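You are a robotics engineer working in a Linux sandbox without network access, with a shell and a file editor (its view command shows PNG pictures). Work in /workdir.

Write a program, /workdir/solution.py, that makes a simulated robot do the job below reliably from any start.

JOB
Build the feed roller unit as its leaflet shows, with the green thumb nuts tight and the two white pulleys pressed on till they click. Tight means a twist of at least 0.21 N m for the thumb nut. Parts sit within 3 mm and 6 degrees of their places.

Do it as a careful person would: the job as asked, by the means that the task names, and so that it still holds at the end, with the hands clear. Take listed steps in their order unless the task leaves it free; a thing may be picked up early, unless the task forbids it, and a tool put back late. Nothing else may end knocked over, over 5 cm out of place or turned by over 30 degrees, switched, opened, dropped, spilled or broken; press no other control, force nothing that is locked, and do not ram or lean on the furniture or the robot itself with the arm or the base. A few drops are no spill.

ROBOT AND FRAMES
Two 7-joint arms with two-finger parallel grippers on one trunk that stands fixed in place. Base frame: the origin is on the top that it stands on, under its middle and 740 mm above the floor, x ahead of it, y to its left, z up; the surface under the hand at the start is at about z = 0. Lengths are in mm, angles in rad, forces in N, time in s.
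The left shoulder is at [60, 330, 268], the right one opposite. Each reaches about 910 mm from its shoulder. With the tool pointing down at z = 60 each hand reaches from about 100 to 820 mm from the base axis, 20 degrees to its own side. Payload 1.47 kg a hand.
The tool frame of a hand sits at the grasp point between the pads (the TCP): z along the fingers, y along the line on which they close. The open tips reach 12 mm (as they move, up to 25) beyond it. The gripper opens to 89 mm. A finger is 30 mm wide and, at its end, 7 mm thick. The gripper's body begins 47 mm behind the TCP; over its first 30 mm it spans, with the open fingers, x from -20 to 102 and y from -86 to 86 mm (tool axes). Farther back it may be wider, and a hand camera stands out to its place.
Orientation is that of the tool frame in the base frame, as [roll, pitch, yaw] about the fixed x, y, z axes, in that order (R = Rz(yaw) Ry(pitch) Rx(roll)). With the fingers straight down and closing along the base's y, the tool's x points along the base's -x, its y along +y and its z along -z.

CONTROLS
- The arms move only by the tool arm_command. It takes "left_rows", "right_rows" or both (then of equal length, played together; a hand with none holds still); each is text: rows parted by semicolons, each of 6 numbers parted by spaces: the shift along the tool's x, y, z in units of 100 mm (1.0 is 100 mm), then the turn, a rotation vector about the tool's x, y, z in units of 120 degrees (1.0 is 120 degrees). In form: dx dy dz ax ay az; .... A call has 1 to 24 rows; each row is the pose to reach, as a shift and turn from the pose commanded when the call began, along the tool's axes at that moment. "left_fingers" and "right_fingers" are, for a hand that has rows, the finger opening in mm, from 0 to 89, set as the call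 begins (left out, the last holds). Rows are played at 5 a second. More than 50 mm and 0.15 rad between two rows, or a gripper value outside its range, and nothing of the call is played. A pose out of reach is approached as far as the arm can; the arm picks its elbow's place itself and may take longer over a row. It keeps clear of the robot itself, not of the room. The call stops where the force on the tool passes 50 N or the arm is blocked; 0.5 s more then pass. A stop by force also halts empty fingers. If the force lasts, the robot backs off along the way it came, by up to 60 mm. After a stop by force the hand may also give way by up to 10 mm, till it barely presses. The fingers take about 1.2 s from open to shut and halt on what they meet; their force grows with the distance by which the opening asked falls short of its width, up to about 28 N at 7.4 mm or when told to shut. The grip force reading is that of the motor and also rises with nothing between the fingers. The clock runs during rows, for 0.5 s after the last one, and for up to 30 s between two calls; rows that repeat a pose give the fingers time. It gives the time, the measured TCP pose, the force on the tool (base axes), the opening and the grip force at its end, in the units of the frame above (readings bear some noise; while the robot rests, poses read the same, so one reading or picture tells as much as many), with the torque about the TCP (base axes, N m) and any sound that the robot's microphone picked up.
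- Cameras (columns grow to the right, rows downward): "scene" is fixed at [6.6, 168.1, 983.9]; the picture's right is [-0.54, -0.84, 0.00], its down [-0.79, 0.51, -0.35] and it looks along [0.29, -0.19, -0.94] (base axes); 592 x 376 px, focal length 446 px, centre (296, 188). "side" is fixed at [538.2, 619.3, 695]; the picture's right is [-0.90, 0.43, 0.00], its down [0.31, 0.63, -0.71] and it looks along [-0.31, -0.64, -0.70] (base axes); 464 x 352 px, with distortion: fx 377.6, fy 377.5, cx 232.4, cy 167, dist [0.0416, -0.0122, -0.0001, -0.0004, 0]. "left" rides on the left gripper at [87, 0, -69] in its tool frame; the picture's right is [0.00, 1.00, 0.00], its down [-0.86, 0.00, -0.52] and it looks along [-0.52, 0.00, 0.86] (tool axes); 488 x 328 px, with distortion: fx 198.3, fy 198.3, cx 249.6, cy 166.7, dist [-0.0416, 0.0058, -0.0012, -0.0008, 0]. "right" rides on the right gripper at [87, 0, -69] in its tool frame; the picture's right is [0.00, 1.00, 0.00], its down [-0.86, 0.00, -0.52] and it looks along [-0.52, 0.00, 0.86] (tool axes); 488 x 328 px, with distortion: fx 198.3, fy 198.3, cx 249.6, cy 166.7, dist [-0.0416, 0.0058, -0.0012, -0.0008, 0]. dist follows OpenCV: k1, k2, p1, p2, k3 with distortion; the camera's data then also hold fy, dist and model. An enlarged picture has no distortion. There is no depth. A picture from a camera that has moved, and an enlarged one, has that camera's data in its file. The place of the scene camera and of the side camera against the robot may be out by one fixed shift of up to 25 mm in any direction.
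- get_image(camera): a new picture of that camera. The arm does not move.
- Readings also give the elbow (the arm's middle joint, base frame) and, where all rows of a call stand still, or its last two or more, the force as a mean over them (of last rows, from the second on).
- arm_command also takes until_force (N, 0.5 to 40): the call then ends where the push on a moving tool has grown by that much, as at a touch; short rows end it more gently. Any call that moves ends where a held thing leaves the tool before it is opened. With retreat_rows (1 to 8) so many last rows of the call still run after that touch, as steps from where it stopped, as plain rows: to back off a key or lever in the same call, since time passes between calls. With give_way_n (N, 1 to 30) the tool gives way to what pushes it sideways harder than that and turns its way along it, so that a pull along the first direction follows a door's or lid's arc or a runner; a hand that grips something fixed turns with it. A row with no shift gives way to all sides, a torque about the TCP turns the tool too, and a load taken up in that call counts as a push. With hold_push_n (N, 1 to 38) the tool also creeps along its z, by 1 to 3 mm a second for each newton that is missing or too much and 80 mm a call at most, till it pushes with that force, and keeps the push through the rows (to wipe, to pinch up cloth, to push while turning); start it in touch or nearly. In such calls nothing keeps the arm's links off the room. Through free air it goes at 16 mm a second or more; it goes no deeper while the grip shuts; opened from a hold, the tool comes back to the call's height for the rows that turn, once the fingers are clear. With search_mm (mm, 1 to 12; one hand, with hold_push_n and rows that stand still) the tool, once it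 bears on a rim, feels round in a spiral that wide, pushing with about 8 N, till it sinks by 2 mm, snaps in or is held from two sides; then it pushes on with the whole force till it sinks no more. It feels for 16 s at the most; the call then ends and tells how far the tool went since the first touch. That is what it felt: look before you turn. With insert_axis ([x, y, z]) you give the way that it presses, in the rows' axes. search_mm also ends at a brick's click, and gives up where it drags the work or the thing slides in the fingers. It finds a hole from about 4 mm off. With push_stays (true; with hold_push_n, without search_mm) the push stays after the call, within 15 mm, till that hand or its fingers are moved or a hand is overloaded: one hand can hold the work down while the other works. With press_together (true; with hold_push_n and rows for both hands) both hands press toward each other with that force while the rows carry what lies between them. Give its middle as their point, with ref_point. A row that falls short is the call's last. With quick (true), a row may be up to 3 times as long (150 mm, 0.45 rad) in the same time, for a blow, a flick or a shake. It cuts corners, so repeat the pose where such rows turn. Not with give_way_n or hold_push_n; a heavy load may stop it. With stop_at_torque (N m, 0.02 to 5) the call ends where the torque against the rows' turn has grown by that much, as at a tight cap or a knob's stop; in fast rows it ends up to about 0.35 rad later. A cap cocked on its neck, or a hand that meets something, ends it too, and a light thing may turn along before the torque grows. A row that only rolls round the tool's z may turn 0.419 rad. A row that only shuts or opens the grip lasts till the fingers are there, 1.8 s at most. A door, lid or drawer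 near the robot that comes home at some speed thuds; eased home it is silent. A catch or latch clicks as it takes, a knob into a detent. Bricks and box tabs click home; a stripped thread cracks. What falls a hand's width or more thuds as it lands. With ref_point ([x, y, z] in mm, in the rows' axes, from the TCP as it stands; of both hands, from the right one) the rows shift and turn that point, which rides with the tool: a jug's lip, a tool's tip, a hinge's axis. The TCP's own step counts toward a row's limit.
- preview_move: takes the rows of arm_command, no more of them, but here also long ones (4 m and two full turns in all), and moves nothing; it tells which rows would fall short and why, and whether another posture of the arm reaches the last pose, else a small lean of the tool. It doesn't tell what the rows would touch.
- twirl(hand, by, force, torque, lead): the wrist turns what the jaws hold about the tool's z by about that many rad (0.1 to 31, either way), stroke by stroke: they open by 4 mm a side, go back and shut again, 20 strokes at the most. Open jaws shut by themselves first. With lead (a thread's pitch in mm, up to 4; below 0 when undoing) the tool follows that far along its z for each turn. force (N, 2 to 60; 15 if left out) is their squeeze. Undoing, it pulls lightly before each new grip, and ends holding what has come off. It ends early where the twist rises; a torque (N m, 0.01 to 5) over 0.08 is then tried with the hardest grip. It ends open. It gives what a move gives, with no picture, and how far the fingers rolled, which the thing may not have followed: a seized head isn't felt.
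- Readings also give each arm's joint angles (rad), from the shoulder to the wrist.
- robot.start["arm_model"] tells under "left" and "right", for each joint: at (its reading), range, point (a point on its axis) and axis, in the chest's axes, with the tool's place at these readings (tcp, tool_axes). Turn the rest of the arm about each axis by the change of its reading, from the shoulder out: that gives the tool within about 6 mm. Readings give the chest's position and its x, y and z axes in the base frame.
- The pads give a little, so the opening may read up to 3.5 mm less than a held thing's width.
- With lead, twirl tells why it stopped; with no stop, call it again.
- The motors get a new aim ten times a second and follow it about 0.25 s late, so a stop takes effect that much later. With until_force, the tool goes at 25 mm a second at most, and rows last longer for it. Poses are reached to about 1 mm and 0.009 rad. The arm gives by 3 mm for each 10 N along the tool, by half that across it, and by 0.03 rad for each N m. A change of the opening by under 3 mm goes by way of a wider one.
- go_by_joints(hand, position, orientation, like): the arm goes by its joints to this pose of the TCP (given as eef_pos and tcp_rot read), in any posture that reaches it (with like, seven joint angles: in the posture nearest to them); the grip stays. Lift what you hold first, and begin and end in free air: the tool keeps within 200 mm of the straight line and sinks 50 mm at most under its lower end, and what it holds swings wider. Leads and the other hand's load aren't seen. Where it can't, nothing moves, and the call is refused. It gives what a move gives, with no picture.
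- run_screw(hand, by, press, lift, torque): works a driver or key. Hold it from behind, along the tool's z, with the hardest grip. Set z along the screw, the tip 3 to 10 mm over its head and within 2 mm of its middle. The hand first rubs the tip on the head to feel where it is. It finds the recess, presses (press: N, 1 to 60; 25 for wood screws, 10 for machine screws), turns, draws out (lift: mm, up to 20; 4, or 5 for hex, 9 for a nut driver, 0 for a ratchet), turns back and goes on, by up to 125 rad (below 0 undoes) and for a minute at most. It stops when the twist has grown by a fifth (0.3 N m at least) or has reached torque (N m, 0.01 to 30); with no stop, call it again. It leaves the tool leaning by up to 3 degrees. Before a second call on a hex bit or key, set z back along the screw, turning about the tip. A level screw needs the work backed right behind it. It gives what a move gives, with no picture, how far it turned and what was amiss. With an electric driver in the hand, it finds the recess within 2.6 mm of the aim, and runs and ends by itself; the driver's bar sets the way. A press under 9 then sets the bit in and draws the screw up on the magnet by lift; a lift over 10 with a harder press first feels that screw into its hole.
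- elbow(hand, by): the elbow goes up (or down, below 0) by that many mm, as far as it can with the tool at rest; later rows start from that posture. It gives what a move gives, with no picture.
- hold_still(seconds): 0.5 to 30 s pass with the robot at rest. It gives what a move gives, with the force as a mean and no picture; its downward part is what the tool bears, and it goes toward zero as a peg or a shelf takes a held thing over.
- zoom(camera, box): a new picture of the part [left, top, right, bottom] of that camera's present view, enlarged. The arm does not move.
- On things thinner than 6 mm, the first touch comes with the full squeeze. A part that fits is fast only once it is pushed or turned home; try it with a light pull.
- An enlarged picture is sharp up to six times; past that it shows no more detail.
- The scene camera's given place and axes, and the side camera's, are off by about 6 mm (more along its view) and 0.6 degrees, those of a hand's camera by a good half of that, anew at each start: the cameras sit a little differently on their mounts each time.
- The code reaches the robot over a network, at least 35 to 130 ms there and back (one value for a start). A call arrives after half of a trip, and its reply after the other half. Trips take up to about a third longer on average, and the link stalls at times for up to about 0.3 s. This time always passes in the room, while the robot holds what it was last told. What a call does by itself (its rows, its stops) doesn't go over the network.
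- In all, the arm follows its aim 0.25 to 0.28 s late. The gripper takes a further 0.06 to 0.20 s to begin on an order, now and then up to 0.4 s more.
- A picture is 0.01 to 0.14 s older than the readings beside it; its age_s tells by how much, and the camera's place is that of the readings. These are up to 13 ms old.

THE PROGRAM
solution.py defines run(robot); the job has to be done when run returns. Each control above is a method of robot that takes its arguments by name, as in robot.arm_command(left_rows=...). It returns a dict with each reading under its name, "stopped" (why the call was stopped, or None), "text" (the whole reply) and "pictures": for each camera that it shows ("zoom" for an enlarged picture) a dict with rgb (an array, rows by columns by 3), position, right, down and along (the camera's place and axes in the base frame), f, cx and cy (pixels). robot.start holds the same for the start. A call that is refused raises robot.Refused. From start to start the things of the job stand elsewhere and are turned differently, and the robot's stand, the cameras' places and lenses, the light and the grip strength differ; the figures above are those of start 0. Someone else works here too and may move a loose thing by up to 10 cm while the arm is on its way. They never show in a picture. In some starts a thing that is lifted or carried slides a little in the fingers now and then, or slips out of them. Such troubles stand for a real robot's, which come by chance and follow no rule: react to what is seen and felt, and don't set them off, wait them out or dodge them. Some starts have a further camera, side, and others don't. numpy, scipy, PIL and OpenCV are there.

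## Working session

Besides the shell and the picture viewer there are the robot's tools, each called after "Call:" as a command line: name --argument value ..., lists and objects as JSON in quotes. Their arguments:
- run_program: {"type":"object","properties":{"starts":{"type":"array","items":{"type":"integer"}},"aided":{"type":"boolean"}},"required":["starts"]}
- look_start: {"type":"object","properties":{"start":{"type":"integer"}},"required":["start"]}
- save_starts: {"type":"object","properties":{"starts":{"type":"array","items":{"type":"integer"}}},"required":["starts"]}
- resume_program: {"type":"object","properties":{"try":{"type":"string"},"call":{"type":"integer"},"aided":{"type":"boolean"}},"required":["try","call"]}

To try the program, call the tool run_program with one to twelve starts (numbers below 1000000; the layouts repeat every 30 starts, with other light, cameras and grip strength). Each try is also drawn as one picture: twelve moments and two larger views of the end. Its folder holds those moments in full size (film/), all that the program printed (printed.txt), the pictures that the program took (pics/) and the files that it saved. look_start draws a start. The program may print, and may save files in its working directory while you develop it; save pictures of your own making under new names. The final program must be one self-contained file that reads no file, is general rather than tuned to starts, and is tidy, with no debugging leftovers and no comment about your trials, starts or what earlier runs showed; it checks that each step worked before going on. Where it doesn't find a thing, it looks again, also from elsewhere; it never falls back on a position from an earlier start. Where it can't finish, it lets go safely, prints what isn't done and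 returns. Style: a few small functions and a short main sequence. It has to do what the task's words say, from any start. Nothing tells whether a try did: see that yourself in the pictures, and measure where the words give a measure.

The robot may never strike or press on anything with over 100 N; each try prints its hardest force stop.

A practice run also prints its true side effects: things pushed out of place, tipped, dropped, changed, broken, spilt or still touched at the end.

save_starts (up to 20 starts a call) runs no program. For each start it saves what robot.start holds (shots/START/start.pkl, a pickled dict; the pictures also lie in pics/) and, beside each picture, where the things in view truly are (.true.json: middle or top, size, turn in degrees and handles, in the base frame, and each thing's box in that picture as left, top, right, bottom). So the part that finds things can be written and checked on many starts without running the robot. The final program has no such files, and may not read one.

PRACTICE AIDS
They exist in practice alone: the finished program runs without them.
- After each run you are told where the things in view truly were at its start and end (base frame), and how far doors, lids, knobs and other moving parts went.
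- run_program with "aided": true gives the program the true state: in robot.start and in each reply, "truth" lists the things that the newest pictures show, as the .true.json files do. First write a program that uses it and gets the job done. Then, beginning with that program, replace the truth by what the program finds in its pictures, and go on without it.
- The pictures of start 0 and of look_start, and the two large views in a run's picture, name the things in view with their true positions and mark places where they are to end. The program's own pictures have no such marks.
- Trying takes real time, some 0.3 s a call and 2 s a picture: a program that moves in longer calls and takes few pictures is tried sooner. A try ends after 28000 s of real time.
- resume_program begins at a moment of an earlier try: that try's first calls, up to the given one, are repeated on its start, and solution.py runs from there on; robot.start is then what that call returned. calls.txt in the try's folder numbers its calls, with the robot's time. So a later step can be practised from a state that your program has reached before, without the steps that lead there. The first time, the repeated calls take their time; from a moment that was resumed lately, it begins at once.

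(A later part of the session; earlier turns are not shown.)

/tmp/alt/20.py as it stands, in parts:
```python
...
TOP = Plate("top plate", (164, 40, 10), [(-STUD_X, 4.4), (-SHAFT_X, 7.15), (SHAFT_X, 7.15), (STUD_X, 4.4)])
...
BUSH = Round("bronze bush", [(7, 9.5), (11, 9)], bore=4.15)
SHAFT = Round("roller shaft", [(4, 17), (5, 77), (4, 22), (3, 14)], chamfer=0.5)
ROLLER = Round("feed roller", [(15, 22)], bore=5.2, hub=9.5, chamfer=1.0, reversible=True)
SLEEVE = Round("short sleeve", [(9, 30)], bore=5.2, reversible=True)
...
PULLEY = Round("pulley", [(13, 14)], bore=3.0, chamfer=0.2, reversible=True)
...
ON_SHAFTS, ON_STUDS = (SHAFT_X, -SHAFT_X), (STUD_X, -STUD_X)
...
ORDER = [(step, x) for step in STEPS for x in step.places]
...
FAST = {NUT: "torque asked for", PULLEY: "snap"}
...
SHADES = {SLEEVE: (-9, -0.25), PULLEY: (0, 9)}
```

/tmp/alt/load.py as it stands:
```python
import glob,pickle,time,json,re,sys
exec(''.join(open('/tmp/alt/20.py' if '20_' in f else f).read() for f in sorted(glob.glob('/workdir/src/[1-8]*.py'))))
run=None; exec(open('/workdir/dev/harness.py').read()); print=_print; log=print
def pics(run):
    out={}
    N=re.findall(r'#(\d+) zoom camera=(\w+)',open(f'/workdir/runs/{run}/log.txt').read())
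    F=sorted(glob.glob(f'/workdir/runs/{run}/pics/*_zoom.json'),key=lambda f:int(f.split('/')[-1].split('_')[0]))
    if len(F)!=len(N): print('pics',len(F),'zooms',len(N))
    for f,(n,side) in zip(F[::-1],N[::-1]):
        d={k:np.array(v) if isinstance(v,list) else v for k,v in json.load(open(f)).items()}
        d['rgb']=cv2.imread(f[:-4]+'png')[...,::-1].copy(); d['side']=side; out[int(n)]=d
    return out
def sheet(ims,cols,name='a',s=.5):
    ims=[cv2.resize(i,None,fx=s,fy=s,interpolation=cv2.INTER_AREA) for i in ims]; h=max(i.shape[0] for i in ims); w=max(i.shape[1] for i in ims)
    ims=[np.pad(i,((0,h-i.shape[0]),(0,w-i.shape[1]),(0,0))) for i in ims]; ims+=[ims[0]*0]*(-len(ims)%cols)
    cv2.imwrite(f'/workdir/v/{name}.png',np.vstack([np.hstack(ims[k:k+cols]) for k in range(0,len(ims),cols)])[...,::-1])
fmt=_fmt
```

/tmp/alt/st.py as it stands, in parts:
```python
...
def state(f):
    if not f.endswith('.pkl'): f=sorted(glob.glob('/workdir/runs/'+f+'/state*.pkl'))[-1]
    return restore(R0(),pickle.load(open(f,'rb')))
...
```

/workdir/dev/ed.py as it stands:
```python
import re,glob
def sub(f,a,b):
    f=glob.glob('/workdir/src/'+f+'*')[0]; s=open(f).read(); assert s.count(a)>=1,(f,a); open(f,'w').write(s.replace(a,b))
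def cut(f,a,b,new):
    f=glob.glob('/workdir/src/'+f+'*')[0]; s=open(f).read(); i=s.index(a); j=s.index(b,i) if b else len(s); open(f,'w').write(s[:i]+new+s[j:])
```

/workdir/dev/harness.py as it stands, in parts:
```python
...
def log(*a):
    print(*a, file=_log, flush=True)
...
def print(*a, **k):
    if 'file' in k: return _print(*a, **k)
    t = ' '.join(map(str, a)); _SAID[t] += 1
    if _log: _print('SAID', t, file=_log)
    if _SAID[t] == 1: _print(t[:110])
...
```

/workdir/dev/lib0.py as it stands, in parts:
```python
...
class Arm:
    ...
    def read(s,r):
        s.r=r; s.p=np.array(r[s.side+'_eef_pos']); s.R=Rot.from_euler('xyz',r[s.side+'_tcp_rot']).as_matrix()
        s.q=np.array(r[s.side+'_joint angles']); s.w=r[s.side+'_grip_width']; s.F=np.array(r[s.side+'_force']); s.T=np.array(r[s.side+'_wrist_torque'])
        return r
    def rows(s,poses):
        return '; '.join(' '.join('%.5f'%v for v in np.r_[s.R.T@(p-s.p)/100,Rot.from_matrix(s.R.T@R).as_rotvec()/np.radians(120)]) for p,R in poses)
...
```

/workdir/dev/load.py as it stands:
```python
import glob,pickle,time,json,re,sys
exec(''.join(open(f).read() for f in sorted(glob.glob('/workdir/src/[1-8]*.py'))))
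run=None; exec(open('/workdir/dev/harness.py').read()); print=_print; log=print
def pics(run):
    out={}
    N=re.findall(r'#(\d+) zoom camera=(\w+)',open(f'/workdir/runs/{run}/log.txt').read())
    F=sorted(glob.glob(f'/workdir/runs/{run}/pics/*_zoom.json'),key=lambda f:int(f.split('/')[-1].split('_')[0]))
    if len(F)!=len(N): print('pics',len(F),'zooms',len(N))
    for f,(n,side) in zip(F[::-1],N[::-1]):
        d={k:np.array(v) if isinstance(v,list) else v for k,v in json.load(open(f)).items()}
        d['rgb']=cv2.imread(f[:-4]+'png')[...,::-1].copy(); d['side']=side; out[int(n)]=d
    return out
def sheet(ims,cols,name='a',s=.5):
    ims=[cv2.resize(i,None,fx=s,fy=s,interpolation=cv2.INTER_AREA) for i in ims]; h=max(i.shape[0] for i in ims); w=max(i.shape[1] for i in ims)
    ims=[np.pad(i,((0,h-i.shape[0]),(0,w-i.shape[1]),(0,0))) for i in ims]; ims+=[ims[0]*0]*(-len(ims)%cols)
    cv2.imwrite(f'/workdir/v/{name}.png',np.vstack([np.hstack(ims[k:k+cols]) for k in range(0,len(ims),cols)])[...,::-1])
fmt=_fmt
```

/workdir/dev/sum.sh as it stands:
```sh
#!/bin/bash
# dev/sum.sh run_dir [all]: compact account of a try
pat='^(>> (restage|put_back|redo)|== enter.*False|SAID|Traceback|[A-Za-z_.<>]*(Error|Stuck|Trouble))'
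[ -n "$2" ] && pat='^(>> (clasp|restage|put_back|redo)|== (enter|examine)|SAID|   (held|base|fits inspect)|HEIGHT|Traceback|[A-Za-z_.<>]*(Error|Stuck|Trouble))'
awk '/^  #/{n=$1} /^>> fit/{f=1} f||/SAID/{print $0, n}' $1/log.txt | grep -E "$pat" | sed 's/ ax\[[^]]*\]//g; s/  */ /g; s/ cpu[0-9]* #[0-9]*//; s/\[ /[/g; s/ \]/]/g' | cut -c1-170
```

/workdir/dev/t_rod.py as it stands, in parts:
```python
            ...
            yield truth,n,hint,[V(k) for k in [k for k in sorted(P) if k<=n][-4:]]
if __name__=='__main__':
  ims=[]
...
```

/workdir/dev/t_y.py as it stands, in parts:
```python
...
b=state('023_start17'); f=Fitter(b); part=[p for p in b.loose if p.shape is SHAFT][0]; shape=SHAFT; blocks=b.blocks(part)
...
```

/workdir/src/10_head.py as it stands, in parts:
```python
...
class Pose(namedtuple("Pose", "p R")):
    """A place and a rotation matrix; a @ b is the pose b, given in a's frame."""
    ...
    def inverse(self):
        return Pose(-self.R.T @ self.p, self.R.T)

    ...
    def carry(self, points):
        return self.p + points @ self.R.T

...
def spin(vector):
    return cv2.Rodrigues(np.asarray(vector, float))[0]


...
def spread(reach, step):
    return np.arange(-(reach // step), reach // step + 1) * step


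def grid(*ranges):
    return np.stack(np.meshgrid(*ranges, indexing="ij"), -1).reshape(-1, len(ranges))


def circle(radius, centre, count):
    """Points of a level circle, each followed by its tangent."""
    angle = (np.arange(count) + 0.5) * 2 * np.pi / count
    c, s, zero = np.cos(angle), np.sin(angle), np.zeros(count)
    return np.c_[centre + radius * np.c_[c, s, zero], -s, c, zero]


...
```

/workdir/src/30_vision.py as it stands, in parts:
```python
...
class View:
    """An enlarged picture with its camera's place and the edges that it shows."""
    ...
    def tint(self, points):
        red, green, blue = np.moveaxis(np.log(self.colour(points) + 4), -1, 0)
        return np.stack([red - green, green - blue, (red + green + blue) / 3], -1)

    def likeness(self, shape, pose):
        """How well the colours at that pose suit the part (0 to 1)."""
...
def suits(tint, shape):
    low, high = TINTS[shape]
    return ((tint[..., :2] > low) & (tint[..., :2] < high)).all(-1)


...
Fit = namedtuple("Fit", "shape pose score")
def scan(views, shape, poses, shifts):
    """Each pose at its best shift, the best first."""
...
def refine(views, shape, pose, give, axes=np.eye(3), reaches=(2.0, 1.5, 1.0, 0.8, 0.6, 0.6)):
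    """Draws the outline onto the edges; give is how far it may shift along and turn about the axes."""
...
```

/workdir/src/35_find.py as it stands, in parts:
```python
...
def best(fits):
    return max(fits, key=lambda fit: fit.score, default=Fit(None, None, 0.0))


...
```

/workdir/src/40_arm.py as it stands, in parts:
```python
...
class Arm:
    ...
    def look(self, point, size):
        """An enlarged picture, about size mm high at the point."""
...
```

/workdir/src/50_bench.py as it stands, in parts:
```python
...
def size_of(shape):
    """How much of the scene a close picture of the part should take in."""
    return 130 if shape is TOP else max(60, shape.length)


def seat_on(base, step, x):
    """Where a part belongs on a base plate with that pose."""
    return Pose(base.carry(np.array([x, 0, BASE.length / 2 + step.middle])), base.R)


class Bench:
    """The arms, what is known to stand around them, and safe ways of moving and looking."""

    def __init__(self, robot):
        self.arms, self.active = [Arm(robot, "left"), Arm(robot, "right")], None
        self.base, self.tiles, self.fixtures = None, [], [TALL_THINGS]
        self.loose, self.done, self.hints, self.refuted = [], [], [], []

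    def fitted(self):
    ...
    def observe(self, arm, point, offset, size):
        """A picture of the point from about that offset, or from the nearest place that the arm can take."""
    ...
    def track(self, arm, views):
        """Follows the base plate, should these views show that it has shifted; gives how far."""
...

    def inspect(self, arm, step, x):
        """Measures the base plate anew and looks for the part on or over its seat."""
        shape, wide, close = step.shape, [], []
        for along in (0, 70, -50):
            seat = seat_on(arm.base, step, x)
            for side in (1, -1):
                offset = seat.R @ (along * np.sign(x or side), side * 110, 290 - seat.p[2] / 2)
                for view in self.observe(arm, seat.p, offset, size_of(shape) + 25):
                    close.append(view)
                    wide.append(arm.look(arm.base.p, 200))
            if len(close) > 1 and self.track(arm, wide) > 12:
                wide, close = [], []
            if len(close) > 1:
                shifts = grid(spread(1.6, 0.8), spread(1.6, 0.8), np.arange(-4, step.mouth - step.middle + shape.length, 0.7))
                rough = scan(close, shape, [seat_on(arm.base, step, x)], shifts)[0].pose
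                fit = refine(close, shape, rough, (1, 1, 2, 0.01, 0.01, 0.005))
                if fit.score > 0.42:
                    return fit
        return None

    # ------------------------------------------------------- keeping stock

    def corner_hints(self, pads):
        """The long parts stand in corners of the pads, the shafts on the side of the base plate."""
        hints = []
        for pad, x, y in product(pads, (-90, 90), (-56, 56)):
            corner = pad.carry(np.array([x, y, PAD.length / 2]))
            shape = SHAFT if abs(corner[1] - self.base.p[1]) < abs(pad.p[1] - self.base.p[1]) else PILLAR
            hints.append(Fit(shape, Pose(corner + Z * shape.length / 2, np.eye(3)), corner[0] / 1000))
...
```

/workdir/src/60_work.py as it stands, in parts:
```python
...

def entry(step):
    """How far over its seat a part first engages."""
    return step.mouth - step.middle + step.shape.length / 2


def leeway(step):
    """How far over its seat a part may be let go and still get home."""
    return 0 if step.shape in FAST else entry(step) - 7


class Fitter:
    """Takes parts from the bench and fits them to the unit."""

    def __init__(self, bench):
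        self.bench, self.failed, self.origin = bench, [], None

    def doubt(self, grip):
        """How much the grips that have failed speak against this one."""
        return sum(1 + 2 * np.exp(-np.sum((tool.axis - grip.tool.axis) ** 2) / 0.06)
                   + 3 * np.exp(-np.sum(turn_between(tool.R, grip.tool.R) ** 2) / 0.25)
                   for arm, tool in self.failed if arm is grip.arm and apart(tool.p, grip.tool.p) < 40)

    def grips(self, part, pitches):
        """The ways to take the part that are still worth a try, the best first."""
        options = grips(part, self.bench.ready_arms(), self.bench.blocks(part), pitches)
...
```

```bash
cd /workdir; for d in runs/025* runs/021*; do awk -v d=$d '/^  #/{n=substr($1,2)} /fits inspect/{l=$0} /^HEIGHT/{split(l,a," "); k=split(l,b,"s"); gsub(/[][]/," "); if ($NF<-2 || ($NF>2 && $NF<9)) printf "%s/%04d_inspect.jpg %s %s %s\n", d, n, a[3], b[k], $NF}' $d/log.txt; done | tee /tmp/sus.txt; python3 - <<'EOF'
import cv2,numpy as np
L=[l.split() for l in open('/tmp/sus.txt')]
ims=[]
for l in L:
    im=cv2.imread('/workdir/'+l[0])[:,:786]; im=cv2.resize(im,(470,235),interpolation=cv2.INTER_AREA); cv2.putText(im,l[0][5:21]+' '+' '.join(l[1:]),(3,14),0,.45,(0,0,0),2); cv2.putText(im,l[0][5:21]+' '+' '.join(l[1:]),(3,14),0,.45,(255,255,255),1); ims.append(im)
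ims+=[ims[0]*0]*(-len(ims)%4)
cv2.imwrite('/workdir/v/a.png',np.vstack([np.hstack(ims[k:k+4]) for k in range(0,len(ims),4)]))
EOF
```

```text
runs/025_start44/0298_inspect.jpg shaft 0.57 -2.02
runs/025_start45/0344_inspect.jpg shaft 0.50 3.42
runs/025_start45/0364_inspect.jpg shaft 0.54 3.14
runs/025_start45/0384_inspect.jpg shaft 0.55 3.55
runs/025_start45/0502_inspect.jpg sleeve 0.50 2.7
runs/025_start47/0451_inspect.jpg sleeve 0.47 -2.64
runs/025_start52/0852_inspect.jpg pulley 0.43 -4.13
runs/025_start52/0868_inspect.jpg pulley 0.44 -3.88
runs/025_start52/0886_inspect.jpg pulley 0.44 -4.19
runs/025_start52/0898_inspect.jpg pulley 0.43 -4.13
runs/025_start52/0916_inspect.jpg pulley 0.46 -3.83
runs/025_start54/0548_inspect.jpg pillar 0.64 2.13
runs/025_start55/0360_inspect.jpg shaft 0.56 2.61
runs/025_start55/0593_inspect.jpg pillar 0.54 -3.49
runs/021_start1/0576_inspect.jpg pillar 0.62 2.7
runs/021_start12/0598_inspect.jpg pillar 0.67 -2.48
runs/021_start14/0667_inspect.jpg nut 0.53 -5.15
runs/021_start14/0686_inspect.jpg nut 0.58 -5.42
runs/021_start14/0703_inspect.jpg nut 0.52 -3.73
runs/021_start14/0720_inspect.jpg nut 0.62 -5.48
runs/021_start14/0737_inspect.jpg nut 0.61 -5.63
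runs/021_start9/0738_inspect.jpg nut 0.76 7.67
```

View /workdir/v/a.png

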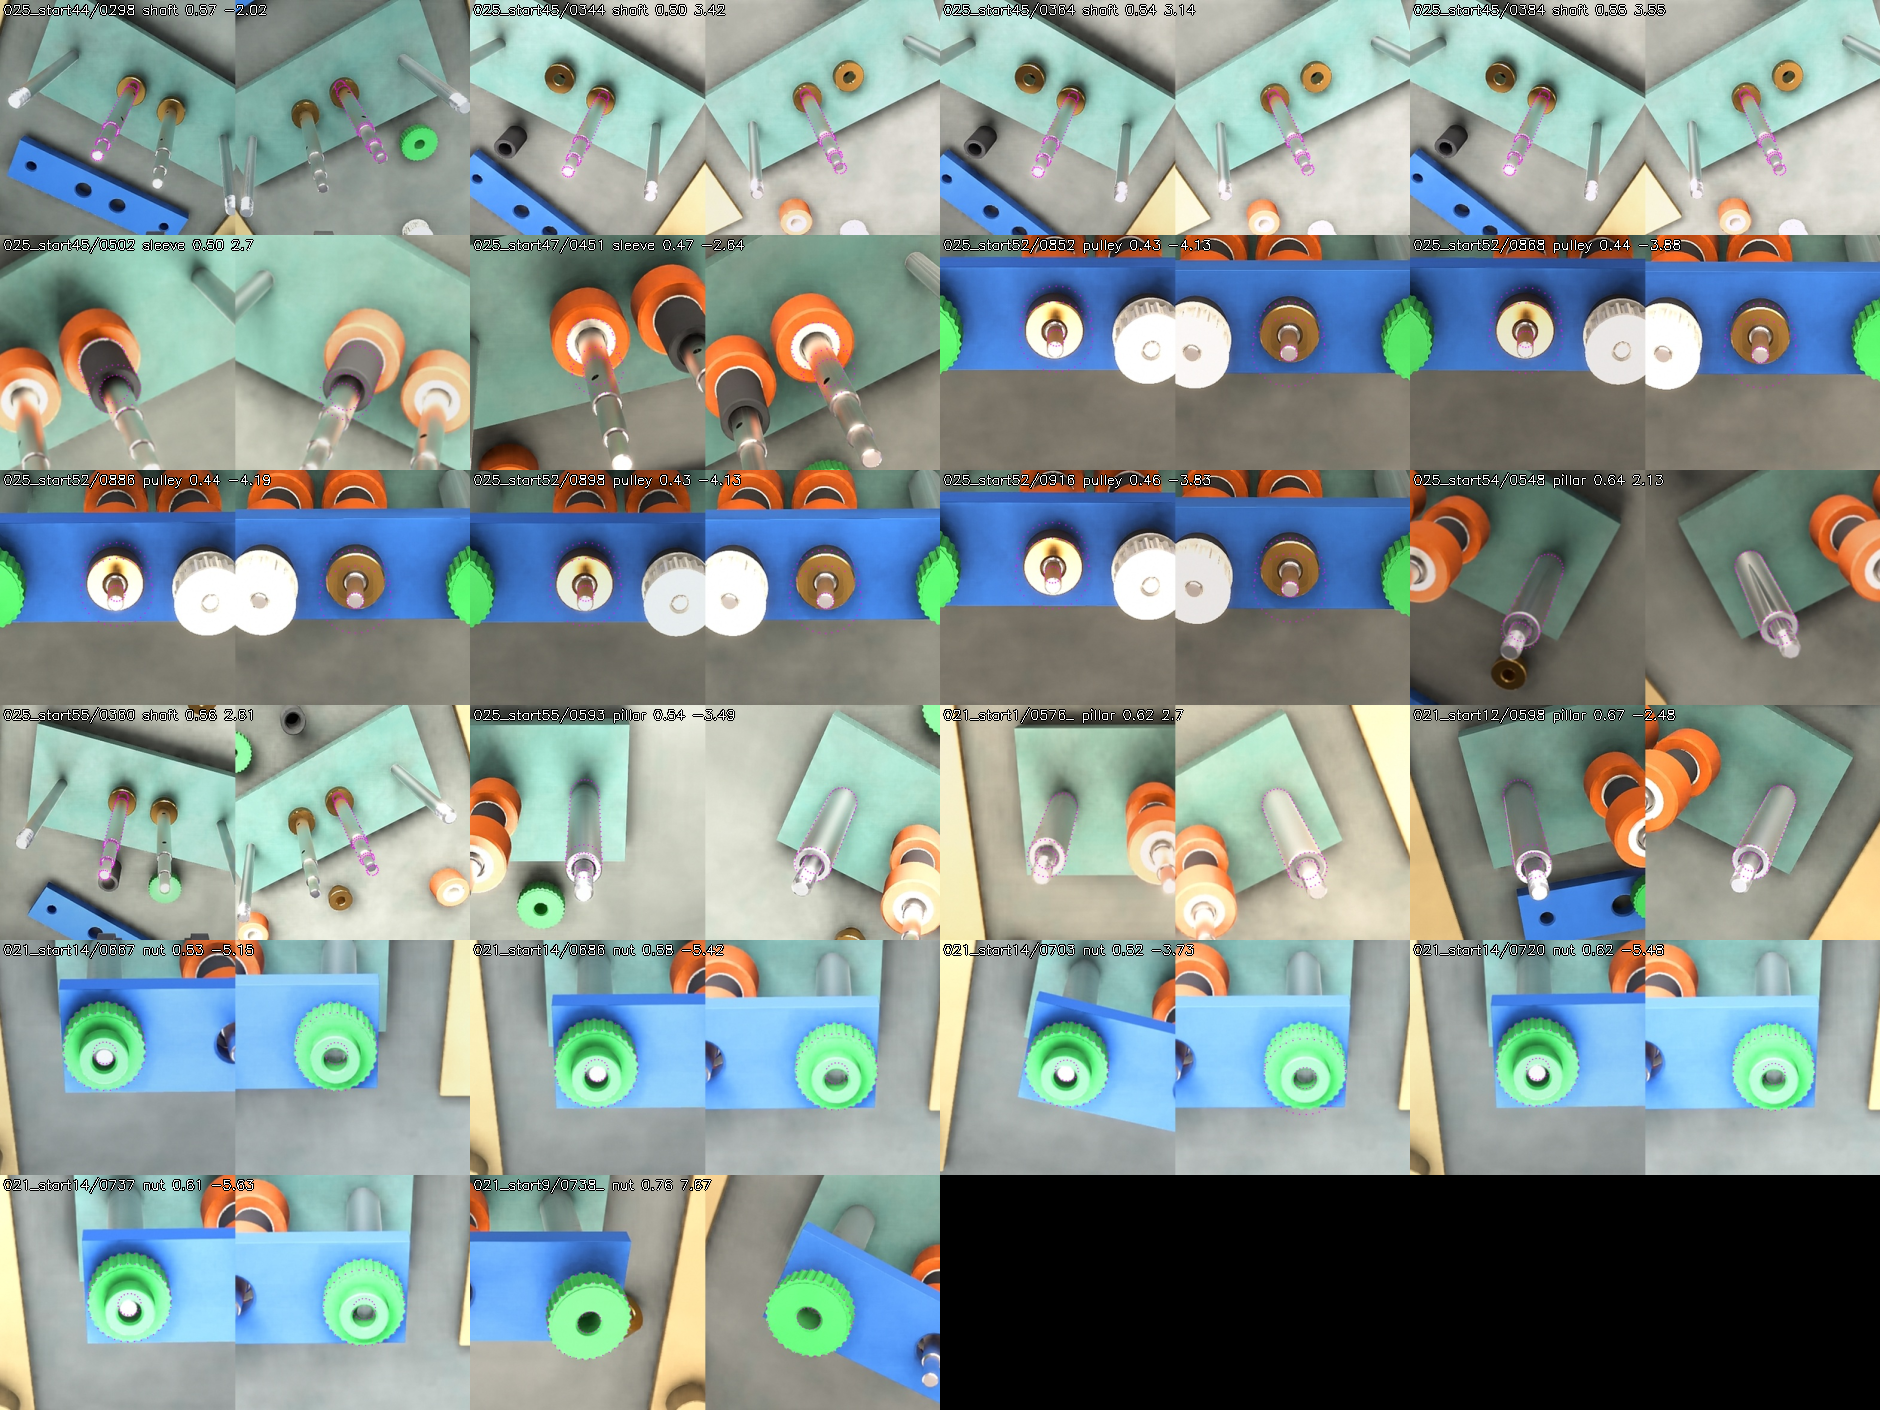

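```bash
cd /workdir/dev; cat > mk_insp.py <<'EOF'
from st import *
out=[]
for d in sorted(glob.glob('/workdir/runs/025*')+glob.glob('/workdir/runs/021*')):
    run=d.split('/')[-1]; L=open(d+'/log.txt').read().split('\n'); b=state(run); P=pics(run); A={a.side:a for a in b.arms}
    states=sorted(glob.glob(d+'/state*')); z=[]; n=0; cur=None
    for l in L:
        m=re.match(r'  #(\d+) (\w+)',l)
        if m:
            n=int(m.group(1))
            if m.group(2)=='zoom': z.append(n)
        if l.startswith('>> fit'): cur=state([s for s in states if int(s[-8:-4])<=n][-1])
        if l.startswith('HEIGHT'):
            ks=z[-4:]; close=[ks[0],ks[2]]; wide=[ks[1],ks[3]]; side=P[ks[0]]['side']; arm=[a for a in cur.arms if a.side==side][0]
            if P[close[0]]['f']<P[wide[0]]['f'] or np.linalg.norm(P[close[0]]['position']-P[wide[0]]['position'])>1: print('odd',run,n); continue
            V=lambda k:View(P[k],260,arm.error,arm.grey)
            cur.track(arm,[V(k) for k in wide])
            out.append(dict(run=run,n=n,k=len(cur.done),base=tuple(arm.base),error=arm.error,grey=arm.grey,pics=[dict(P[k],rgb=cv2.imencode('.png',P[k]['rgb'])[1]) for k in close],said=l))
pickle.dump(out,open('insp.pkl','wb')); print(len(out))
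EOF
python3 mk_insp.py
```

```text
odd 021_start1 643
odd 021_start13 620
odd 021_start4 607
odd 021_start5 701
odd 025_start32 928
odd 025_start37 1297
odd 025_start44 522
odd 025_start45 294
odd 025_start46 769
odd 025_start54 548
414
```

```bash
cd /workdir/dev; cat > t_insp.py <<'EOF'
from st import *
D=pickle.load(open('insp.pkl','rb'))
def views(d): return [View(dict(p,rgb=cv2.imdecode(p['rgb'],1)),260,d['error'],d['grey']) for p in d['pics']]
class Lid:
    def __init__(s,shape): s.shape=shape
    def outline(s,eye):
        p,t=s.shape.outline(eye); k=(p[:,2]>s.shape.length/2-2)&(np.hypot(*p[:,:2].T)>s.shape.width*.4 if s.shape is not SHAFT else True); return p[k],t[k]
def face(shape,pose,vs):
    if shape is TOP: return [v.likeness(shape,pose) for v in vs]
    ring=pose.carry(circle(.8*shape.radius,Z*shape.length/2,24)[:,:3])[None]
    out=[]
    for v in vs:
        t=v.tint(ring)[0]; out.append(suits(t,shape).mean())
    return out
def seated(vs,base,step,x):
    shape,seat=step.shape,seat_on(base,step,x)
    foot=Pose(base.carry(X*x),base.R)
    poses=[foot@Pose(0*X,spin(lean))@foot.inverse()@seat for lean in grid(*[spread(.031*(x in ON_SHAFTS),.015)]*2,[0])]
    shifts=grid(spread(.9,.8),spread(.9,.8),np.arange(-1.4,step.mouth-step.middle+shape.length,.7))
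    home=shifts[shifts[:,2]<1.5]
    H=best(refine(vs,shape,f.pose,(1,1,.5,.01,.01,.005)) for f in scan(vs,shape,poses,home)[:4])
    A=best(refine(vs,shape,f.pose,(1,1,2,.01,.01,.005)) for f in scan(vs,shape,poses,shifts)[:4])
    return H,A,seat
def one(i):
    d=D[i]; vs=views(d); base=Pose(*d['base']); step,x=ORDER[d['k']]; rows=[]
    nxt=[(s,y) for s,y in ORDER[d['k']+1:] if y==x or step.shape is TOP and s.shape is not PULLEY and 0][:1]
    for label,(s,y) in [(1,(step,x))]+[(0,n) for n in nxt]:
        H,A,seat=seated(vs,base,s,y)
        lid=[refine(vs,Lid(s.shape),f.pose,np.zeros(6),reaches=(.6,)).score if s.shape is not TOP else f.score for f in (H,A)]
        rows.append((label,ORDER.index((s,y)),s.shape.name,d['run'],d['n'],H.score,(H.pose.p-seat.p)[2],lid[0],face(s.shape,H.pose,vs),A.score,(A.pose.p-seat.p)[2],lid[1],face(s.shape,A.pose,vs)))
    return rows
if __name__=='__main__':
    from multiprocessing import Pool
    cv2.setNumThreads(1)
    R=sum(Pool(2).map(one,range(len(D))),[]); pickle.dump(R,open('insp_res.pkl','wb'))
EOF
time OMP_NUM_THREADS=1 python3 t_insp.py; python3 - <<'EOF'
import pickle,numpy as np
R=pickle.load(open('insp_res.pkl','rb'))
for name in dict.fromkeys(r[2] for r in R):
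    P=[r for r in R if r[2]==name and r[0]]; N=[r for r in R if r[2]==name and not r[0]]
    f=lambda v:' '.join('%.2f'%x for x in v)
    print(name,len(P),len(N))
    print('  home score  pos',f(sorted(r[5] for r in P)[:8]),'| neg',f(sorted(max(r[5],r[9]) for r in N)[-5:]))
    print('  lid         pos',f(sorted(r[7] for r in P)[:8]),'| neg',f(sorted(max(r[7],r[11]) for r in N)[-5:]))
    print('  face max    pos',f(sorted(max(r[8]) for r in P)[:8]),'| neg',f(sorted(max(r[8]+r[12]) for r in N)[-5:]))
    print('  any beats home',[(r[3][4:],r[4],round(r[9]-r[5],2),round(r[10],1)) for r in P if r[9]>r[5] and r[10]>2.5])
EOF
```

```text
bronze bush 86 43
  home score  pos 0.48 0.49 0.49 0.50 0.50 0.64 0.65 0.66 | neg 0.45 0.45 0.45 0.46 0.47
  lid         pos 0.42 0.42 0.45 0.46 0.47 0.61 0.66 0.66 | neg 0.36 0.36 0.36 0.38 0.38
  face max    pos 0.88 0.88 0.88 0.88 0.88 0.88 0.88 0.88 | neg 0.38 0.38 0.38 0.38 0.38
  any beats home [('start41', 808, np.float64(0.2), np.float64(8.8)), ('start41', 828, np.float64(0.21), np.float64(9.5)), ('start41', 848, np.float64(0.17), np.float64(9.2)), ('start41', 868, np.float64(0.16), np.float64(9.3)), ('start41', 888, np.float64(0.2), np.float64(9.0))]
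roller shaft 52 47
  home score  pos 0.52 0.52 0.53 0.53 0.53 0.54 0.55 0.55 | neg 0.18 0.19 0.20 0.22 0.22
  lid         pos 0.38 0.39 0.43 0.44 0.46 0.48 0.50 0.50 | neg 0.00 0.00 0.00 0.00 0.28
  face max    pos 1.00 1.00 1.00 1.00 1.00 1.00 1.00 1.00 | neg 1.00 1.00 1.00 1.00 1.00
  any beats home []
feed roller 91 101
  home score  pos 0.58 0.58 0.58 0.59 0.59 0.60 0.60 0.61 | neg 0.34 0.35 0.35 0.35 0.35
  lid         pos 0.59 0.64 0.64 0.64 0.65 0.65 0.65 0.66 | neg 0.29 0.31 0.31 0.31 0.32
  face max    pos 0.04 0.08 0.08 0.08 0.08 0.12 0.17 0.17 | neg 0.29 0.29 0.29 0.33 0.33
  any beats home []
short sleeve 49 48
  home score  pos 0.46 0.58 0.58 0.59 0.59 0.60 0.62 0.62 | neg 0.47 0.47 0.48 0.48 0.48
  lid         pos 0.38 0.39 0.47 0.48 0.49 0.49 0.49 0.50 | neg 0.35 0.36 0.36 0.37 0.41
  face max    pos 0.29 0.92 0.92 0.92 0.92 0.92 0.92 0.92 | neg 0.62 0.67 0.67 0.75 0.75
  any beats home []
long pillar 42 0
  home score  pos 0.50 0.51 0.55 0.57 0.57 0.58 0.58 0.58 | neg 
  lid         pos 0.35 0.36 0.38 0.42 0.43 0.44 0.45 0.47 | neg 
  face max    pos 1.00 1.00 1.00 1.00 1.00 1.00 1.00 1.00 | neg 
  any beats home [('start12', 598, np.float64(0.03), np.float64(3.3))]
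thumb nut 44 42
  home score  pos 0.37 0.48 0.48 0.50 0.52 0.53 0.54 0.55 | neg 0.31 0.31 0.33 0.34 0.35
  lid         pos 0.37 0.38 0.39 0.41 0.42 0.43 0.45 0.48 | neg 0.29 0.29 0.29 0.30 0.35
  face max    pos 0.00 0.00 0.00 0.00 0.00 0.00 0.00 0.33 | neg 0.00 0.21 0.29 0.38 0.38
  any beats home [('start9', 738, np.float64(0.39), np.float64(7.7))]
pulley 38 39
  home score  pos 0.42 0.43 0.44 0.45 0.46 0.52 0.57 0.58 | neg 0.43 0.45 0.45 0.45 0.47
  lid         pos 0.20 0.25 0.26 0.28 0.30 0.34 0.43 0.48 | neg 0.30 0.32 0.32 0.33 0.35
  face max    pos 0.38 0.46 0.46 0.54 0.58 1.00 1.00 1.00 | neg 0.79 0.79 0.83 0.88 0.88
  any beats home []
top plate 12 0
  home score  pos 0.53 0.56 0.60 0.63 0.64 0.64 0.64 0.64 | neg 
  lid         pos 0.53 0.56 0.60 0.63 0.64 0.64 0.64 0.64 | neg 
  face max    pos 0.25 0.27 1.00 1.00 1.00 1.00 1.00 1.00 | neg 
  any beats home []
real	2m59.634s
user	5m48.280s
sys	0m1.171s
```

```bash
cd /workdir; PYTHONPATH=dev python3 - <<'EOF'
from ed import *
cut('60','def entry(step):','class Fitter:','')
sub('50','''class Bench:''','''def entry(step):
    """How far over its seat a part first engages."""
    return step.mouth - step.middle + step.shape.length / 2


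def leeway(step):
    """How far over its seat a part may be let go and still get home."""
    return 0 if step.shape in FAST else entry(step) - 7


def on_unit(views, base, step, x):
    """The fit of a part at its seat, or anywhere over it if that is clearly better; a shaft may lean."""
    shape, foot, fits = step.shape, Pose(base.carry(X * x), base.R), []
    poses = [foot @ Pose(0 * X, spin(lean)) @ foot.inverse() @ seat_on(base, step, x)
             for lean in grid(*[spread(0.031 * (x in ON_SHAFTS), 0.015)] * 2, [0])]
    for heights, give, doubt in ((spread(1.5, 0.7), 0.5, 0), (np.arange(2.8, entry(step) + 12, 0.7), 2, 0.06)):
        for rough in scan(views, shape, poses, grid(spread(0.9, 0.8), spread(0.9, 0.8), heights))[:4]:
            _, pose, score = refine(views, shape, rough.pose, (1, 1, give, 0.01, 0.01, 0.005))
            likeness = max(view.likeness(shape, pose) for view in views) if shape in SHADES else 1
            fits.append(Fit(shape, pose, score * (0.8 + 0.2 * likeness) - doubt))
    return best(fits)


class Bench:''')
cut('50','    def inspect(self','    # ------------------------------------------------------- keeping','''    def inspect(self, arm, step, x, enough):
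        """Measures the base plate anew; gives the part's fit on or over its seat, if it scores enough."""
        wide, close = [], []
        for along in (0, 70, -50):
            seat = seat_on(arm.base, step, x)
            for side in (1, -1):
                offset = seat.R @ (along * np.sign(x or side), side * 110, 290 - seat.p[2] / 2)
                for view in self.observe(arm, seat.p, offset, size_of(step.shape) + 25):
                    close.append(view)
                    wide.append(arm.look(arm.base.p, 200))
            if len(close) > 1 and self.track(arm, wide) > 12:
                wide, close = [], []
            if len(close) > 1:
                fit = on_unit(close, arm.base, step, x)
                if fit.score > enough:
                    return fit
        return None

''')
EOF
cat > dev/t_insp2.py <<'EOF'
from t_insp import *
def one(i):
    d=D[i]; vs=views(d); base=Pose(*d['base']); step,x=ORDER[d['k']]; rows=[]
    if step.shape not in (ROLLER,SLEEVE,PULLEY,BUSH,SHAFT): return []
    nxt=[(s,y) for s,y in ORDER[d['k']+1:] if y==x][:1]
    for label,(s,y) in [(1,(step,x))]+[(0,n) for n in nxt]:
        if s.shape in (SLEEVE,PULLEY,SHAFT):
            f=on_unit(vs,base,s,y); rows.append((label,s.shape.name,round(float(f.score),2),round(float((f.pose.p-seat_on(base,s,y).p)[2]),1),d['run'][-2:]))
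    return rows
from multiprocessing import Pool
cv2.setNumThreads(1)
R=sum(Pool(2).map(one,range(len(D))),[])
for name in dict.fromkeys(r[1] for r in R):
    print(name,'pos',sorted(r[2:] for r in R if r[1]==name and r[0])[:8],'\n   neg',sorted(r[2:] for r in R if r[1]==name and not r[0])[-4:],'\n   dz',sorted(r[3] for r in R if r[1]==name and r[0])[-4:])
EOF
cd dev; OMP_NUM_THREADS=1 python3 t_insp2.py; cd ..; dev/sum.sh runs/025_start32 all | grep -B6 -A14 "shaft is not on" | cut -c1-130
```

```text
roller shaft pos [(0.52, -0.0, '37'), (0.52, 0.4, '46'), (0.53, 0.7, '37'), (0.53, 1.3, '46'), (0.54, 0.8, '14'), (0.54, 1.4, '55'), (0.55, 0.6, '55'), (0.55, 0.9, '45')] 
   neg [(0.18, 1.4, '44'), (0.19, -0.7, '55'), (0.2, 1.5, '37'), (0.22, -1.3, 't3')] 
   dz [1.4, 1.4, 1.4, 1.4]
short sleeve pos [(0.37, -1.5, '47'), (0.58, -1.2, '54'), (0.58, 0.7, '46'), (0.59, 0.6, '37'), (0.59, 0.7, '37'), (0.6, 0.1, '11'), (0.62, -0.7, '45'), (0.62, -0.6, '46')] 
   neg [(0.36, -1.5, 't9'), (0.37, -1.4, '32'), (0.37, -1.4, 't8'), (0.39, -1.5, '44')] 
   dz [1.3, 1.4, 1.4, 1.4]
pulley pos [(0.37, -1.4, '52'), (0.39, -1.5, '52'), (0.41, 0.7, '52'), (0.42, 0.1, '52'), (0.43, -0.6, '52'), (0.52, -0.6, '46'), (0.57, -0.7, '54'), (0.58, 0.4, 't3')] 
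   neg [(0.4, 0.0, 't9'), (0.41, -1.4, '41'), (0.41, -1.4, '41'), (0.41, -1.4, '52')] 
   dz [0.7, 0.7, 0.8, 1.3]
 held [0.61 0.17 31.71] -> [1.46 0.06 -0.69] [0.02 -22.87 0.] #382
== enter left [268.9 -160.4 99.6] 17.00 -> True #398
 base plate [263. -190.3 7.] t0/0 s0.68 shift 0.0 #407
 base plate [263. -190.3 7.] t0/0 s0.69 shift 0.0 #413
 base plate [263. -190.3 7.] t0/0 s0.68 shift 0.0 #419
 fits inspect shaft [263. -173.4 82.1] t0/-103 s0.21 #419
SAID the roller shaft is not on the unit #419
== examine shaft [383.2 -48.2 73.3] t0/-67 s0.59 -> None #429
== examine shaft [274.6 -131.1 69.] t0/0 s0.38 -> None #442
== examine shaft [212.4 -139.5 69.] t0/0 s0.35 -> None #457
== examine shaft [276.1 -124.6 12.] t90/57 s0.27 -> shaft [268.8 -128.3 21.1] t90/57 s0.58 #491
>> clasp shaft [381.1 -331.6 74.8] t0/56 s0.68 grip 0.7 right pitch 0 tool [381.1 -331.6 107.] tilt 0 yaw 60 held [0. 0. 32.2] #49
 held [0.02 -0. 32.09] -> [-0.85 0.31 0.] [-0.05 0.02 0.] #504
== enter right [261.7 -173.3 105.] 17.00 -> True #506
 base plate [261.1 -189.7 7.9] t0/0 s0.63 shift 0.1 #516
 fits inspect shaft [261.5 -173.1 72.7] t0/-163 s0.66 #516
HEIGHT roller shaft [0.37 -0.42 -0.22] #516
>> clasp shaft [268.8 -128.3 21.1] t90/57 s0.58 grip 10.0 left pitch 30 tool [289.6 -96.1 42.6] tilt 60 yaw -123 held [0.5 0. 43.9
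 held [0.33 -0. 44.08] -> [-6.72 0.46 -2.57] [0.02 -27.3 -0.] #533
== enter left [271.2 -205.9 113.2] 17.00 -> True #535
 base plate [262.9 -190.3 7.] t0/0 s0.69 shift 0.0 #544
 base plate [262.9 -190.3 7.] t0/0 s0.69 shift 0.0 #552
 base plate [262.9 -190.2 7.] t0/0 s0.70 shift 0.1 #558
 fits inspect shaft [263.9 -207.4 83.7] t0/110 s0.22 #558
SAID the roller shaft is not on the unit #558
== examine shaft [268.8 -128.3 21.1] t90/57 s0.58 -> None #572
== examine shaft [310.9 -203.5 69.] t0/0 s0.30 -> None #585
== examine shaft [280.7 -232.9 69.] t0/0 s0.32 -> shaft [260.5 -255.2 74.6] t1/-40 s0.45 #597
>> clasp shaft [260.5 -255.2 74.6] t1/-40 s0.45 grip 4.0 left pitch 0 tool [260.8 -255.5 108.7] tilt 1 yaw -12 held [0. 0. 34.2] #
SAID the roller shaft slipped out of the fingers #608
 base plate [264.3 -207.4 7.] t0/0 s0.65 shift 17.3 #616
 base plate [264.3 -207.4 7.] t0/0 s0.70 shift 0.1 #624
 base plate [264.3 -207.4 7.] t0/0 s0.69 shift 0.1 #630
 fits inspect shaft [265. -223.4 72.3] t0/4 s0.24 #630
SAID the roller shaft is not on the unit #630
== examine shaft [260.5 -255.2 74.6] t1/-40 s0.45 -> None #640
== examine shaft [273.1 -257.2 69.] t0/0 s0.38 -> None #650
== examine shaft [225.5 -230.3 12.] t90/-22 s0.30 -> shaft [224.6 -229.6 21.1] t90/157 s0.79 #665
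>> clasp shaft [224.6 -229.6 21.1] t90/157 s0.79 grip 6.7 right pitch -60 tool [204.2 -210.6 42.8] tilt 38 yaw 171 held [-10.7 0. 
 held [-10.94 0. 33.88] -> [0.18 -0.14 -0.] [0.01 -0.25 0.02] #681
== enter right [285.5 -231. 99.] 17.00 -> True #683
 base plate [262.5 -206.9 7.9] t0/0 s0.64 shift 0.1 #694
 fits inspect shaft [262.3 -223.4 72.4] t0/-49 s0.69 #694
HEIGHT roller shaft [-0.23 0.34 -0.53] #694
>> clasp roller [423.7 -417.5 11.] t0/-22 s0.90 grip 10.5 right pitch 0 tool [423.7 -417.5 37.9] tilt 0 yaw 48 held [0. 0. 26.9] #
 held [0.14 0. 26.81] -> [0.69 -0.43 -0.] [-0.01 0.05 0.] #706
== enter right [262.8 -190.6 62.7] 113.00 -> True #708
 base plate [262.6 -206.8 7.9] t0/0 s0.63 shift 0.2 #718
 fits inspect roller [262.2 -189.9 35.8] t0/122 s0.73 #718
```

```bash
cd /workdir; awk '/^>> clasp shaft/{f=1} f' runs/025_start32/log.txt | awk '/#400 /{exit} 1' | grep -v zoom | sed 's/stopped in row/STOP/; s/: F changed by as much as was asked.*//; s/  */ /g' | cut -c1-190 | head -42; python3 - <<'EOF'
import cv2,numpy as np,glob
F=sorted(glob.glob('/workdir/runs/025_start32/0[3-6]*_in_hand.jpg')+glob.glob('/workdir/runs/025_start32/0[3-6]*_clasp.jpg')); print([f[-16:] for f in F])
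ims=[cv2.imread(f) for f in F if int(f.split('/')[-1][:4])>360]
ims+=[ims[0]*0]*(-len(ims)%4)
cv2.imwrite('/workdir/v/a.png',np.vstack([np.hstack(ims[k:k+4]) for k in range(0,len(ims),4)]))
EOF
```

```text
>> clasp shaft [383.2 -48.2 73.3] t0/-67 s0.59 grip 0.6 left pitch 0 tool [383.3 -48.3 105.5] tilt 0 yaw -72 held [ 0. 0. 32.2]
 #309 go_by_joints hand=left position=[383.29 -48.29 213.67] orientation=[ 3.14 0. -1.26] -> t573 p [384.1, -48.4, 214.0] F [-0.5, -0.2, -0.4] T [-0.02, 0.02, 0.0] w 30.9 0.0 
 #310 arm_command left_rows=2:[ 0.1 -0.01 23.19 0. 0. 0. ] -> t574 p [383.1, -47.6, 190.5] F [-0.4, 0.3, -0.8] T [-0.02, -0.01, 0.01] w 30.9 0.0 
 #311 arm_command left_rows=1:[0. 0. 0. 0. 0. 0.] left_fingers=18.0 -> t575 p [383.1, -47.6, 190.6] F [0.1, -0.4, -0.2] T [0.03, 0.01, 0.01] w 18.1 0.2 
 #313 arm_command until_force=6 left_rows=6:[ 0.19 -0.15 65. 0. 0. 0. ] -> t578 p [383.5, -48.0, 125.2] F [0.6, 0.5, 0.0] T [0.01, 0.05, -0.03] w 18.1 0.0 
 #314 arm_command until_force=6 left_rows=4:[ 0.08 0. 20. 0. 0. 0. ] -> t580 p [383.8, -47.0, 105.0] F [0.1, 0.5, -0.8] T [-0.03, 0.01, 0.01] w 18.1 0.0 
 #315 arm_command left_rows=1:[0. 0. 0. 0. 0. 0.] left_fingers=0.0 -> t581 p [383.2, -48.1, 106.2] F [-2.4, -1.0, 1.1] T [-0.06, 0.12, -0.02] w 10.0 28.2 
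 fits clasp shaft [383.3 -48. 73.3] t0/-67 s0.69
== clasp -> None cpu0 #315
 #316 arm_command left_rows=4:[ -0.1 0.01 -25. 0. 0. 0. ] -> t582 p [384.1, -47.4, 130.2] F [0.4, 0.5, -0.9] T [-0.01, -0.02, -0.01] w 10.0 28.1 
 #317 arm_command left_rows=5:[ -0.6 0.05 -143.25 0. 0. 0. ] -> t584 p [383.0, -48.5, 272.9] F [-0.2, -0.2, -1.0] T [0.0, -0.01, 0.01] w 10.0 27.5 
 #318 go_by_joints hand=left position=[ 263.35 -172.37 273.73] orientation=[-3.14 0. -1.99] -> t586 p [263.2, -173.1, 273.7] F [-0.3, 0.0, -1.3] T [-0.02, 0.0, 0.0] w 10.0 28.3 
 #319 arm_command left_rows=2:[ 0. 0. 20.02 0. 0. 0. ] -> t587 p [264.1, -172.0, 253.5] F [-0.1, 0.2, -0.3] T [0.0, 0.0, -0.01] w 10.0 27.7 
 fits in_hand [shaft [ 263.6 -172.6 221.8] t0/-108 s0.43 | shaft [ 263. -174.8 222.2] t20/-114 s0.49]
 held [ 1. 0. 31.71] -> [-0.39 0.17 -0. ] [-0. -0.56 -0. ]
 #321 arm_command until_force=8 left_rows=7:[ 0.08 -0.17 125.01 0. 0.56 0. ] -> t593 p [264.6, -172.2, 128.3] F [1.2, -0.3, -0.9] T [-0.03, 0.02, 0.01] w 10.0 27.4 
 #322 arm_command until_force=5 give_way_n=1.5 left_rows=6:[-0.17 0. 17. 0. 0. 0. ] -> t594 p [264.5, -172.7, 121.1] F [-0.3, -0.4, 0.5] T [-0.01, 0.01, 0.0] w 10.0 28.1 STOP 5
 #323 arm_command until_force=8 left_rows=1:[ 0.34 1.02 -8. -0.02 -0.13 0.1 ] -> t595 p [263.5, -171.8, 129.1] F [0.8, 0.2, 0.0] T [0.01, -0.02, 0.03] w 10.0 28.0 
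 #324 arm_command until_force=5 give_way_n=1.5 left_rows=6:[-0.17 0. 17. 0. 0. 0. ] -> t597 p [263.9, -172.6, 120.9] F [-0.9, -0.4, -0.3] T [0.0, 0.02, 0.0] w 10.0 27.9 STOP 6
 #325 arm_command until_force=8 left_rows=1:[-0.85 -0.16 -8.01 0.09 -0.13 0.1 ] -> t598 p [264.4, -172.1, 128.8] F [0.0, 0.0, 0.2] T [0.0, 0.0, 0.02] w 10.0 28.1 
 #326 arm_command until_force=5 give_way_n=1.5 left_rows=6:[-0.17 0. 17. 0. 0. 0. ] -> t599 p [264.3, -172.6, 120.9] F [-0.5, 0.3, -0.1] T [-0.01, 0.03, 0.01] w 10.0 28.3 STOP 6
 #327 arm_command until_force=8 left_rows=1:[-0.54 1.61 -8. 0.09 -0.13 0.1 ] -> t600 p [263.2, -171.6, 129.0] F [-0.2, 0.0, -0.1] T [-0.01, -0.02, -0.01] w 10.0 28.2 
 #328 arm_command until_force=5 give_way_n=1.5 left_rows=6:[-0.17 0. 17. 0. 0. 0. ] -> t602 p [263.6, -171.7, 121.1] F [-0.3, 0.8, 1.0] T [0.05, 0.01, 0.01] w 10.0 27.8 STOP 5
 #329 arm_command until_force=8 left_rows=1:[ 1.38 0.9 -7.98 0.09 -0.13 0.1 ] -> t603 p [262.3, -172.3, 129.6] F [0.2, 0.5, -1.2] T [0.01, 0.03, -0.04] w 10.0 28.0 
 #330 arm_command until_force=5 give_way_n=1.5 left_rows=6:[-0.17 0. 17. 0. 0. 0. ] -> t604 p [262.2, -172.8, 120.9] F [-0.6, 0.4, 0.0] T [0.01, 0.03, 0.01] w 10.0 28.7 STOP 6
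 #331 arm_command until_force=8 left_rows=1:[ 0.51 -1.15 -8. 0.09 -0.13 0.1 ] -> t606 p [263.3, -172.6, 128.7] F [0.1, 0.1, -1.0] T [-0.02, 0.01, 0.03] w 10.0 27.7 
 #332 arm_command until_force=5 give_way_n=1.5 left_rows=6:[-0.17 0. 17. 0. 0. 0. ] -> t607 p [264.0, -174.3, 120.8] F [-0.8, 0.3, 1.1] T [0.02, 0.01, 0.03] w 10.0 28.4 STOP 6
 #333 arm_command until_force=8 left_rows=1:[-1.07 0.05 -8.01 0.09 -0.13 0.1 ] -> t608 p [264.8, -172.8, 128.7] F [-0.2, -0.3, -0.2] T [-0.01, 0.02, -0.01] w 10.0 27.8 
 #334 arm_command until_force=5 give_way_n=1.5 left_rows=6:[-0.17 0. 17. 0. 0. 0. ] -> t610 p [264.6, -173.6, 120.8] F [-0.4, 0.4, 1.5] T [0.0, 0.02, 0.01] w 10.0 27.4 STOP 6
 #335 arm_command until_force=8 left_rows=1:[-0.44 1.49 -8. 0.09 -0.13 0.1 ] -> t611 p [263.5, -172.4, 128.6] F [-0.5, 0.1, -1.0] T [-0.02, -0.01, 0.0] w 10.0 27.8 
 #336 arm_command until_force=5 give_way_n=1.5 left_rows=6:[-0.17 0. 17. 0. 0. 0. ] -> t612 p [263.5, -172.9, 120.8] F [-0.3, -1.1, 0.4] T [0.02, 0.03, -0.01] w 10.0 27.8 STOP 6
 #337 arm_command until_force=8 left_rows=1:[-1.91 -1.53 -8.03 0.09 -0.13 0.1 ] -> t613 p [266.4, -172.1, 127.7] F [0.3, 0.4, -1.7] T [-0.01, 0.0, 0.02] w 10.0 27.7 
 #338 arm_command until_force=5 give_way_n=1.5 left_rows=6:[-0.17 0. 17. 0. 0. 0. ] -> t615 p [266.5, -172.5, 120.7] F [-0.1, -0.5, -0.6] T [-0.02, -0.01, 0.02] w 10.0 27.7 STOP 6
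 #339 arm_command until_force=8 left_rows=1:[-1.05 2.51 -8.01 -0.02 -0.13 0.1 ] -> t616 p [264.5, -170.5, 128.2] F [0.0, 0.3, 0.1] T [-0.02, -0.01, -0.02] w 10.0 27.5 
 #340 arm_command until_force=5 give_way_n=1.5 left_rows=6:[-0.17 0. 17. 0. 0. 0. ] -> t617 p [264.9, -170.7, 120.7] F [0.6, 0.2, 0.9] T [-0.01, -0.04, -0.02] w 10.0 27.6 STOP 5
 #341 arm_command until_force=8 left_rows=1:[ 0.34 1.91 -8. -0.02 -0.13 0.1 ] -> t618 p [262.9, -169.7, 128.9] F [-0.2, 0.0, -0.6] T [0.02, 0.01, 0.01] w 10.0 28.0 
 #342 arm_command until_force=5 give_way_n=1.5 left_rows=6:[-0.17 0. 17. 0. 0. 0. ] -> t620 p [262.9, -170.4, 120.6] F [0.0, -0.3, 0.9] T [0.01, 0.0, 0.0] w 10.0 27.8 STOP 5
 #343 arm_command until_force=8 left_rows=1:[ 1.13 0.93 -7.99 -0.02 -0.13 0.1 ] -> t621 p [261.2, -170.5, 129.2] F [-0.4, 0.2, -0.6] T [-0.03, -0.02, 0.01] w 10.0 27.9 
 #344 arm_command until_force=5 give_way_n=1.5 left_rows=6:[-0.17 0. 17. 0. 0. 0. ] -> t622 p [261.3, -171.3, 120.7] F [0.8, -0.1, 0.5] T [0.05, 0.03, 0.0] w 10.0 28.6 STOP 6
 #345 arm_command until_force=8 left_rows=1:[ 1.3 -0.27 -7.99 0.09 -0.13 0.1 ] -> t623 p [261.9, -172.5, 128.7] F [-0.4, -0.2, 0.1] T [-0.01, 0.02, -0.02] w 10.0 27.9 
 #346 arm_command until_force=5 give_way_n=1.5 left_rows=6:[-0.17 0. 17. 0. 0. 0. ] -> t625 p [261.4, -172.8, 120.5] F [-0.4, 0.0, 0.7] T [0.01, 0.04, 0.04] w 10.0 28.2 STOP 5
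 #347 arm_command until_force=8 left_rows=1:[ 1.15 -0.7 -7.99 0.09 -0.13 0.1 ] -> t626 p [262.1, -174.3, 128.7] F [0.4, 0.1, -0.3] T [-0.02, -0.06, 0.01] w 10.0 27.7 
['2/0315_clasp.jpg', '0320_in_hand.jpg', '0382_in_hand.jpg', '2/0499_clasp.jpg', '0504_in_hand.jpg', '2/0526_clasp.jpg', '0533_in_hand.jpg', '2/0606_clasp.jpg', '2/0674_clasp.jpg', '0681_in_hand.jpg']
```

```bash
cd /workdir; python3 - <<'EOF'
import sys; sys.path.insert(0,'dev')
from load import *
P=pics('025_start32'); ims=[]
for n in (320,382,504,533,681):
    ims.append(P[n]['rgb']); ims.append(cv2.resize(cv2.imread('/workdir/runs/025_start32/%04d_in_hand.jpg'%n)[...,::-1],(327,327)))
sheet(ims,4,'a',1.0)
EOF
```

```text
(no output)
```

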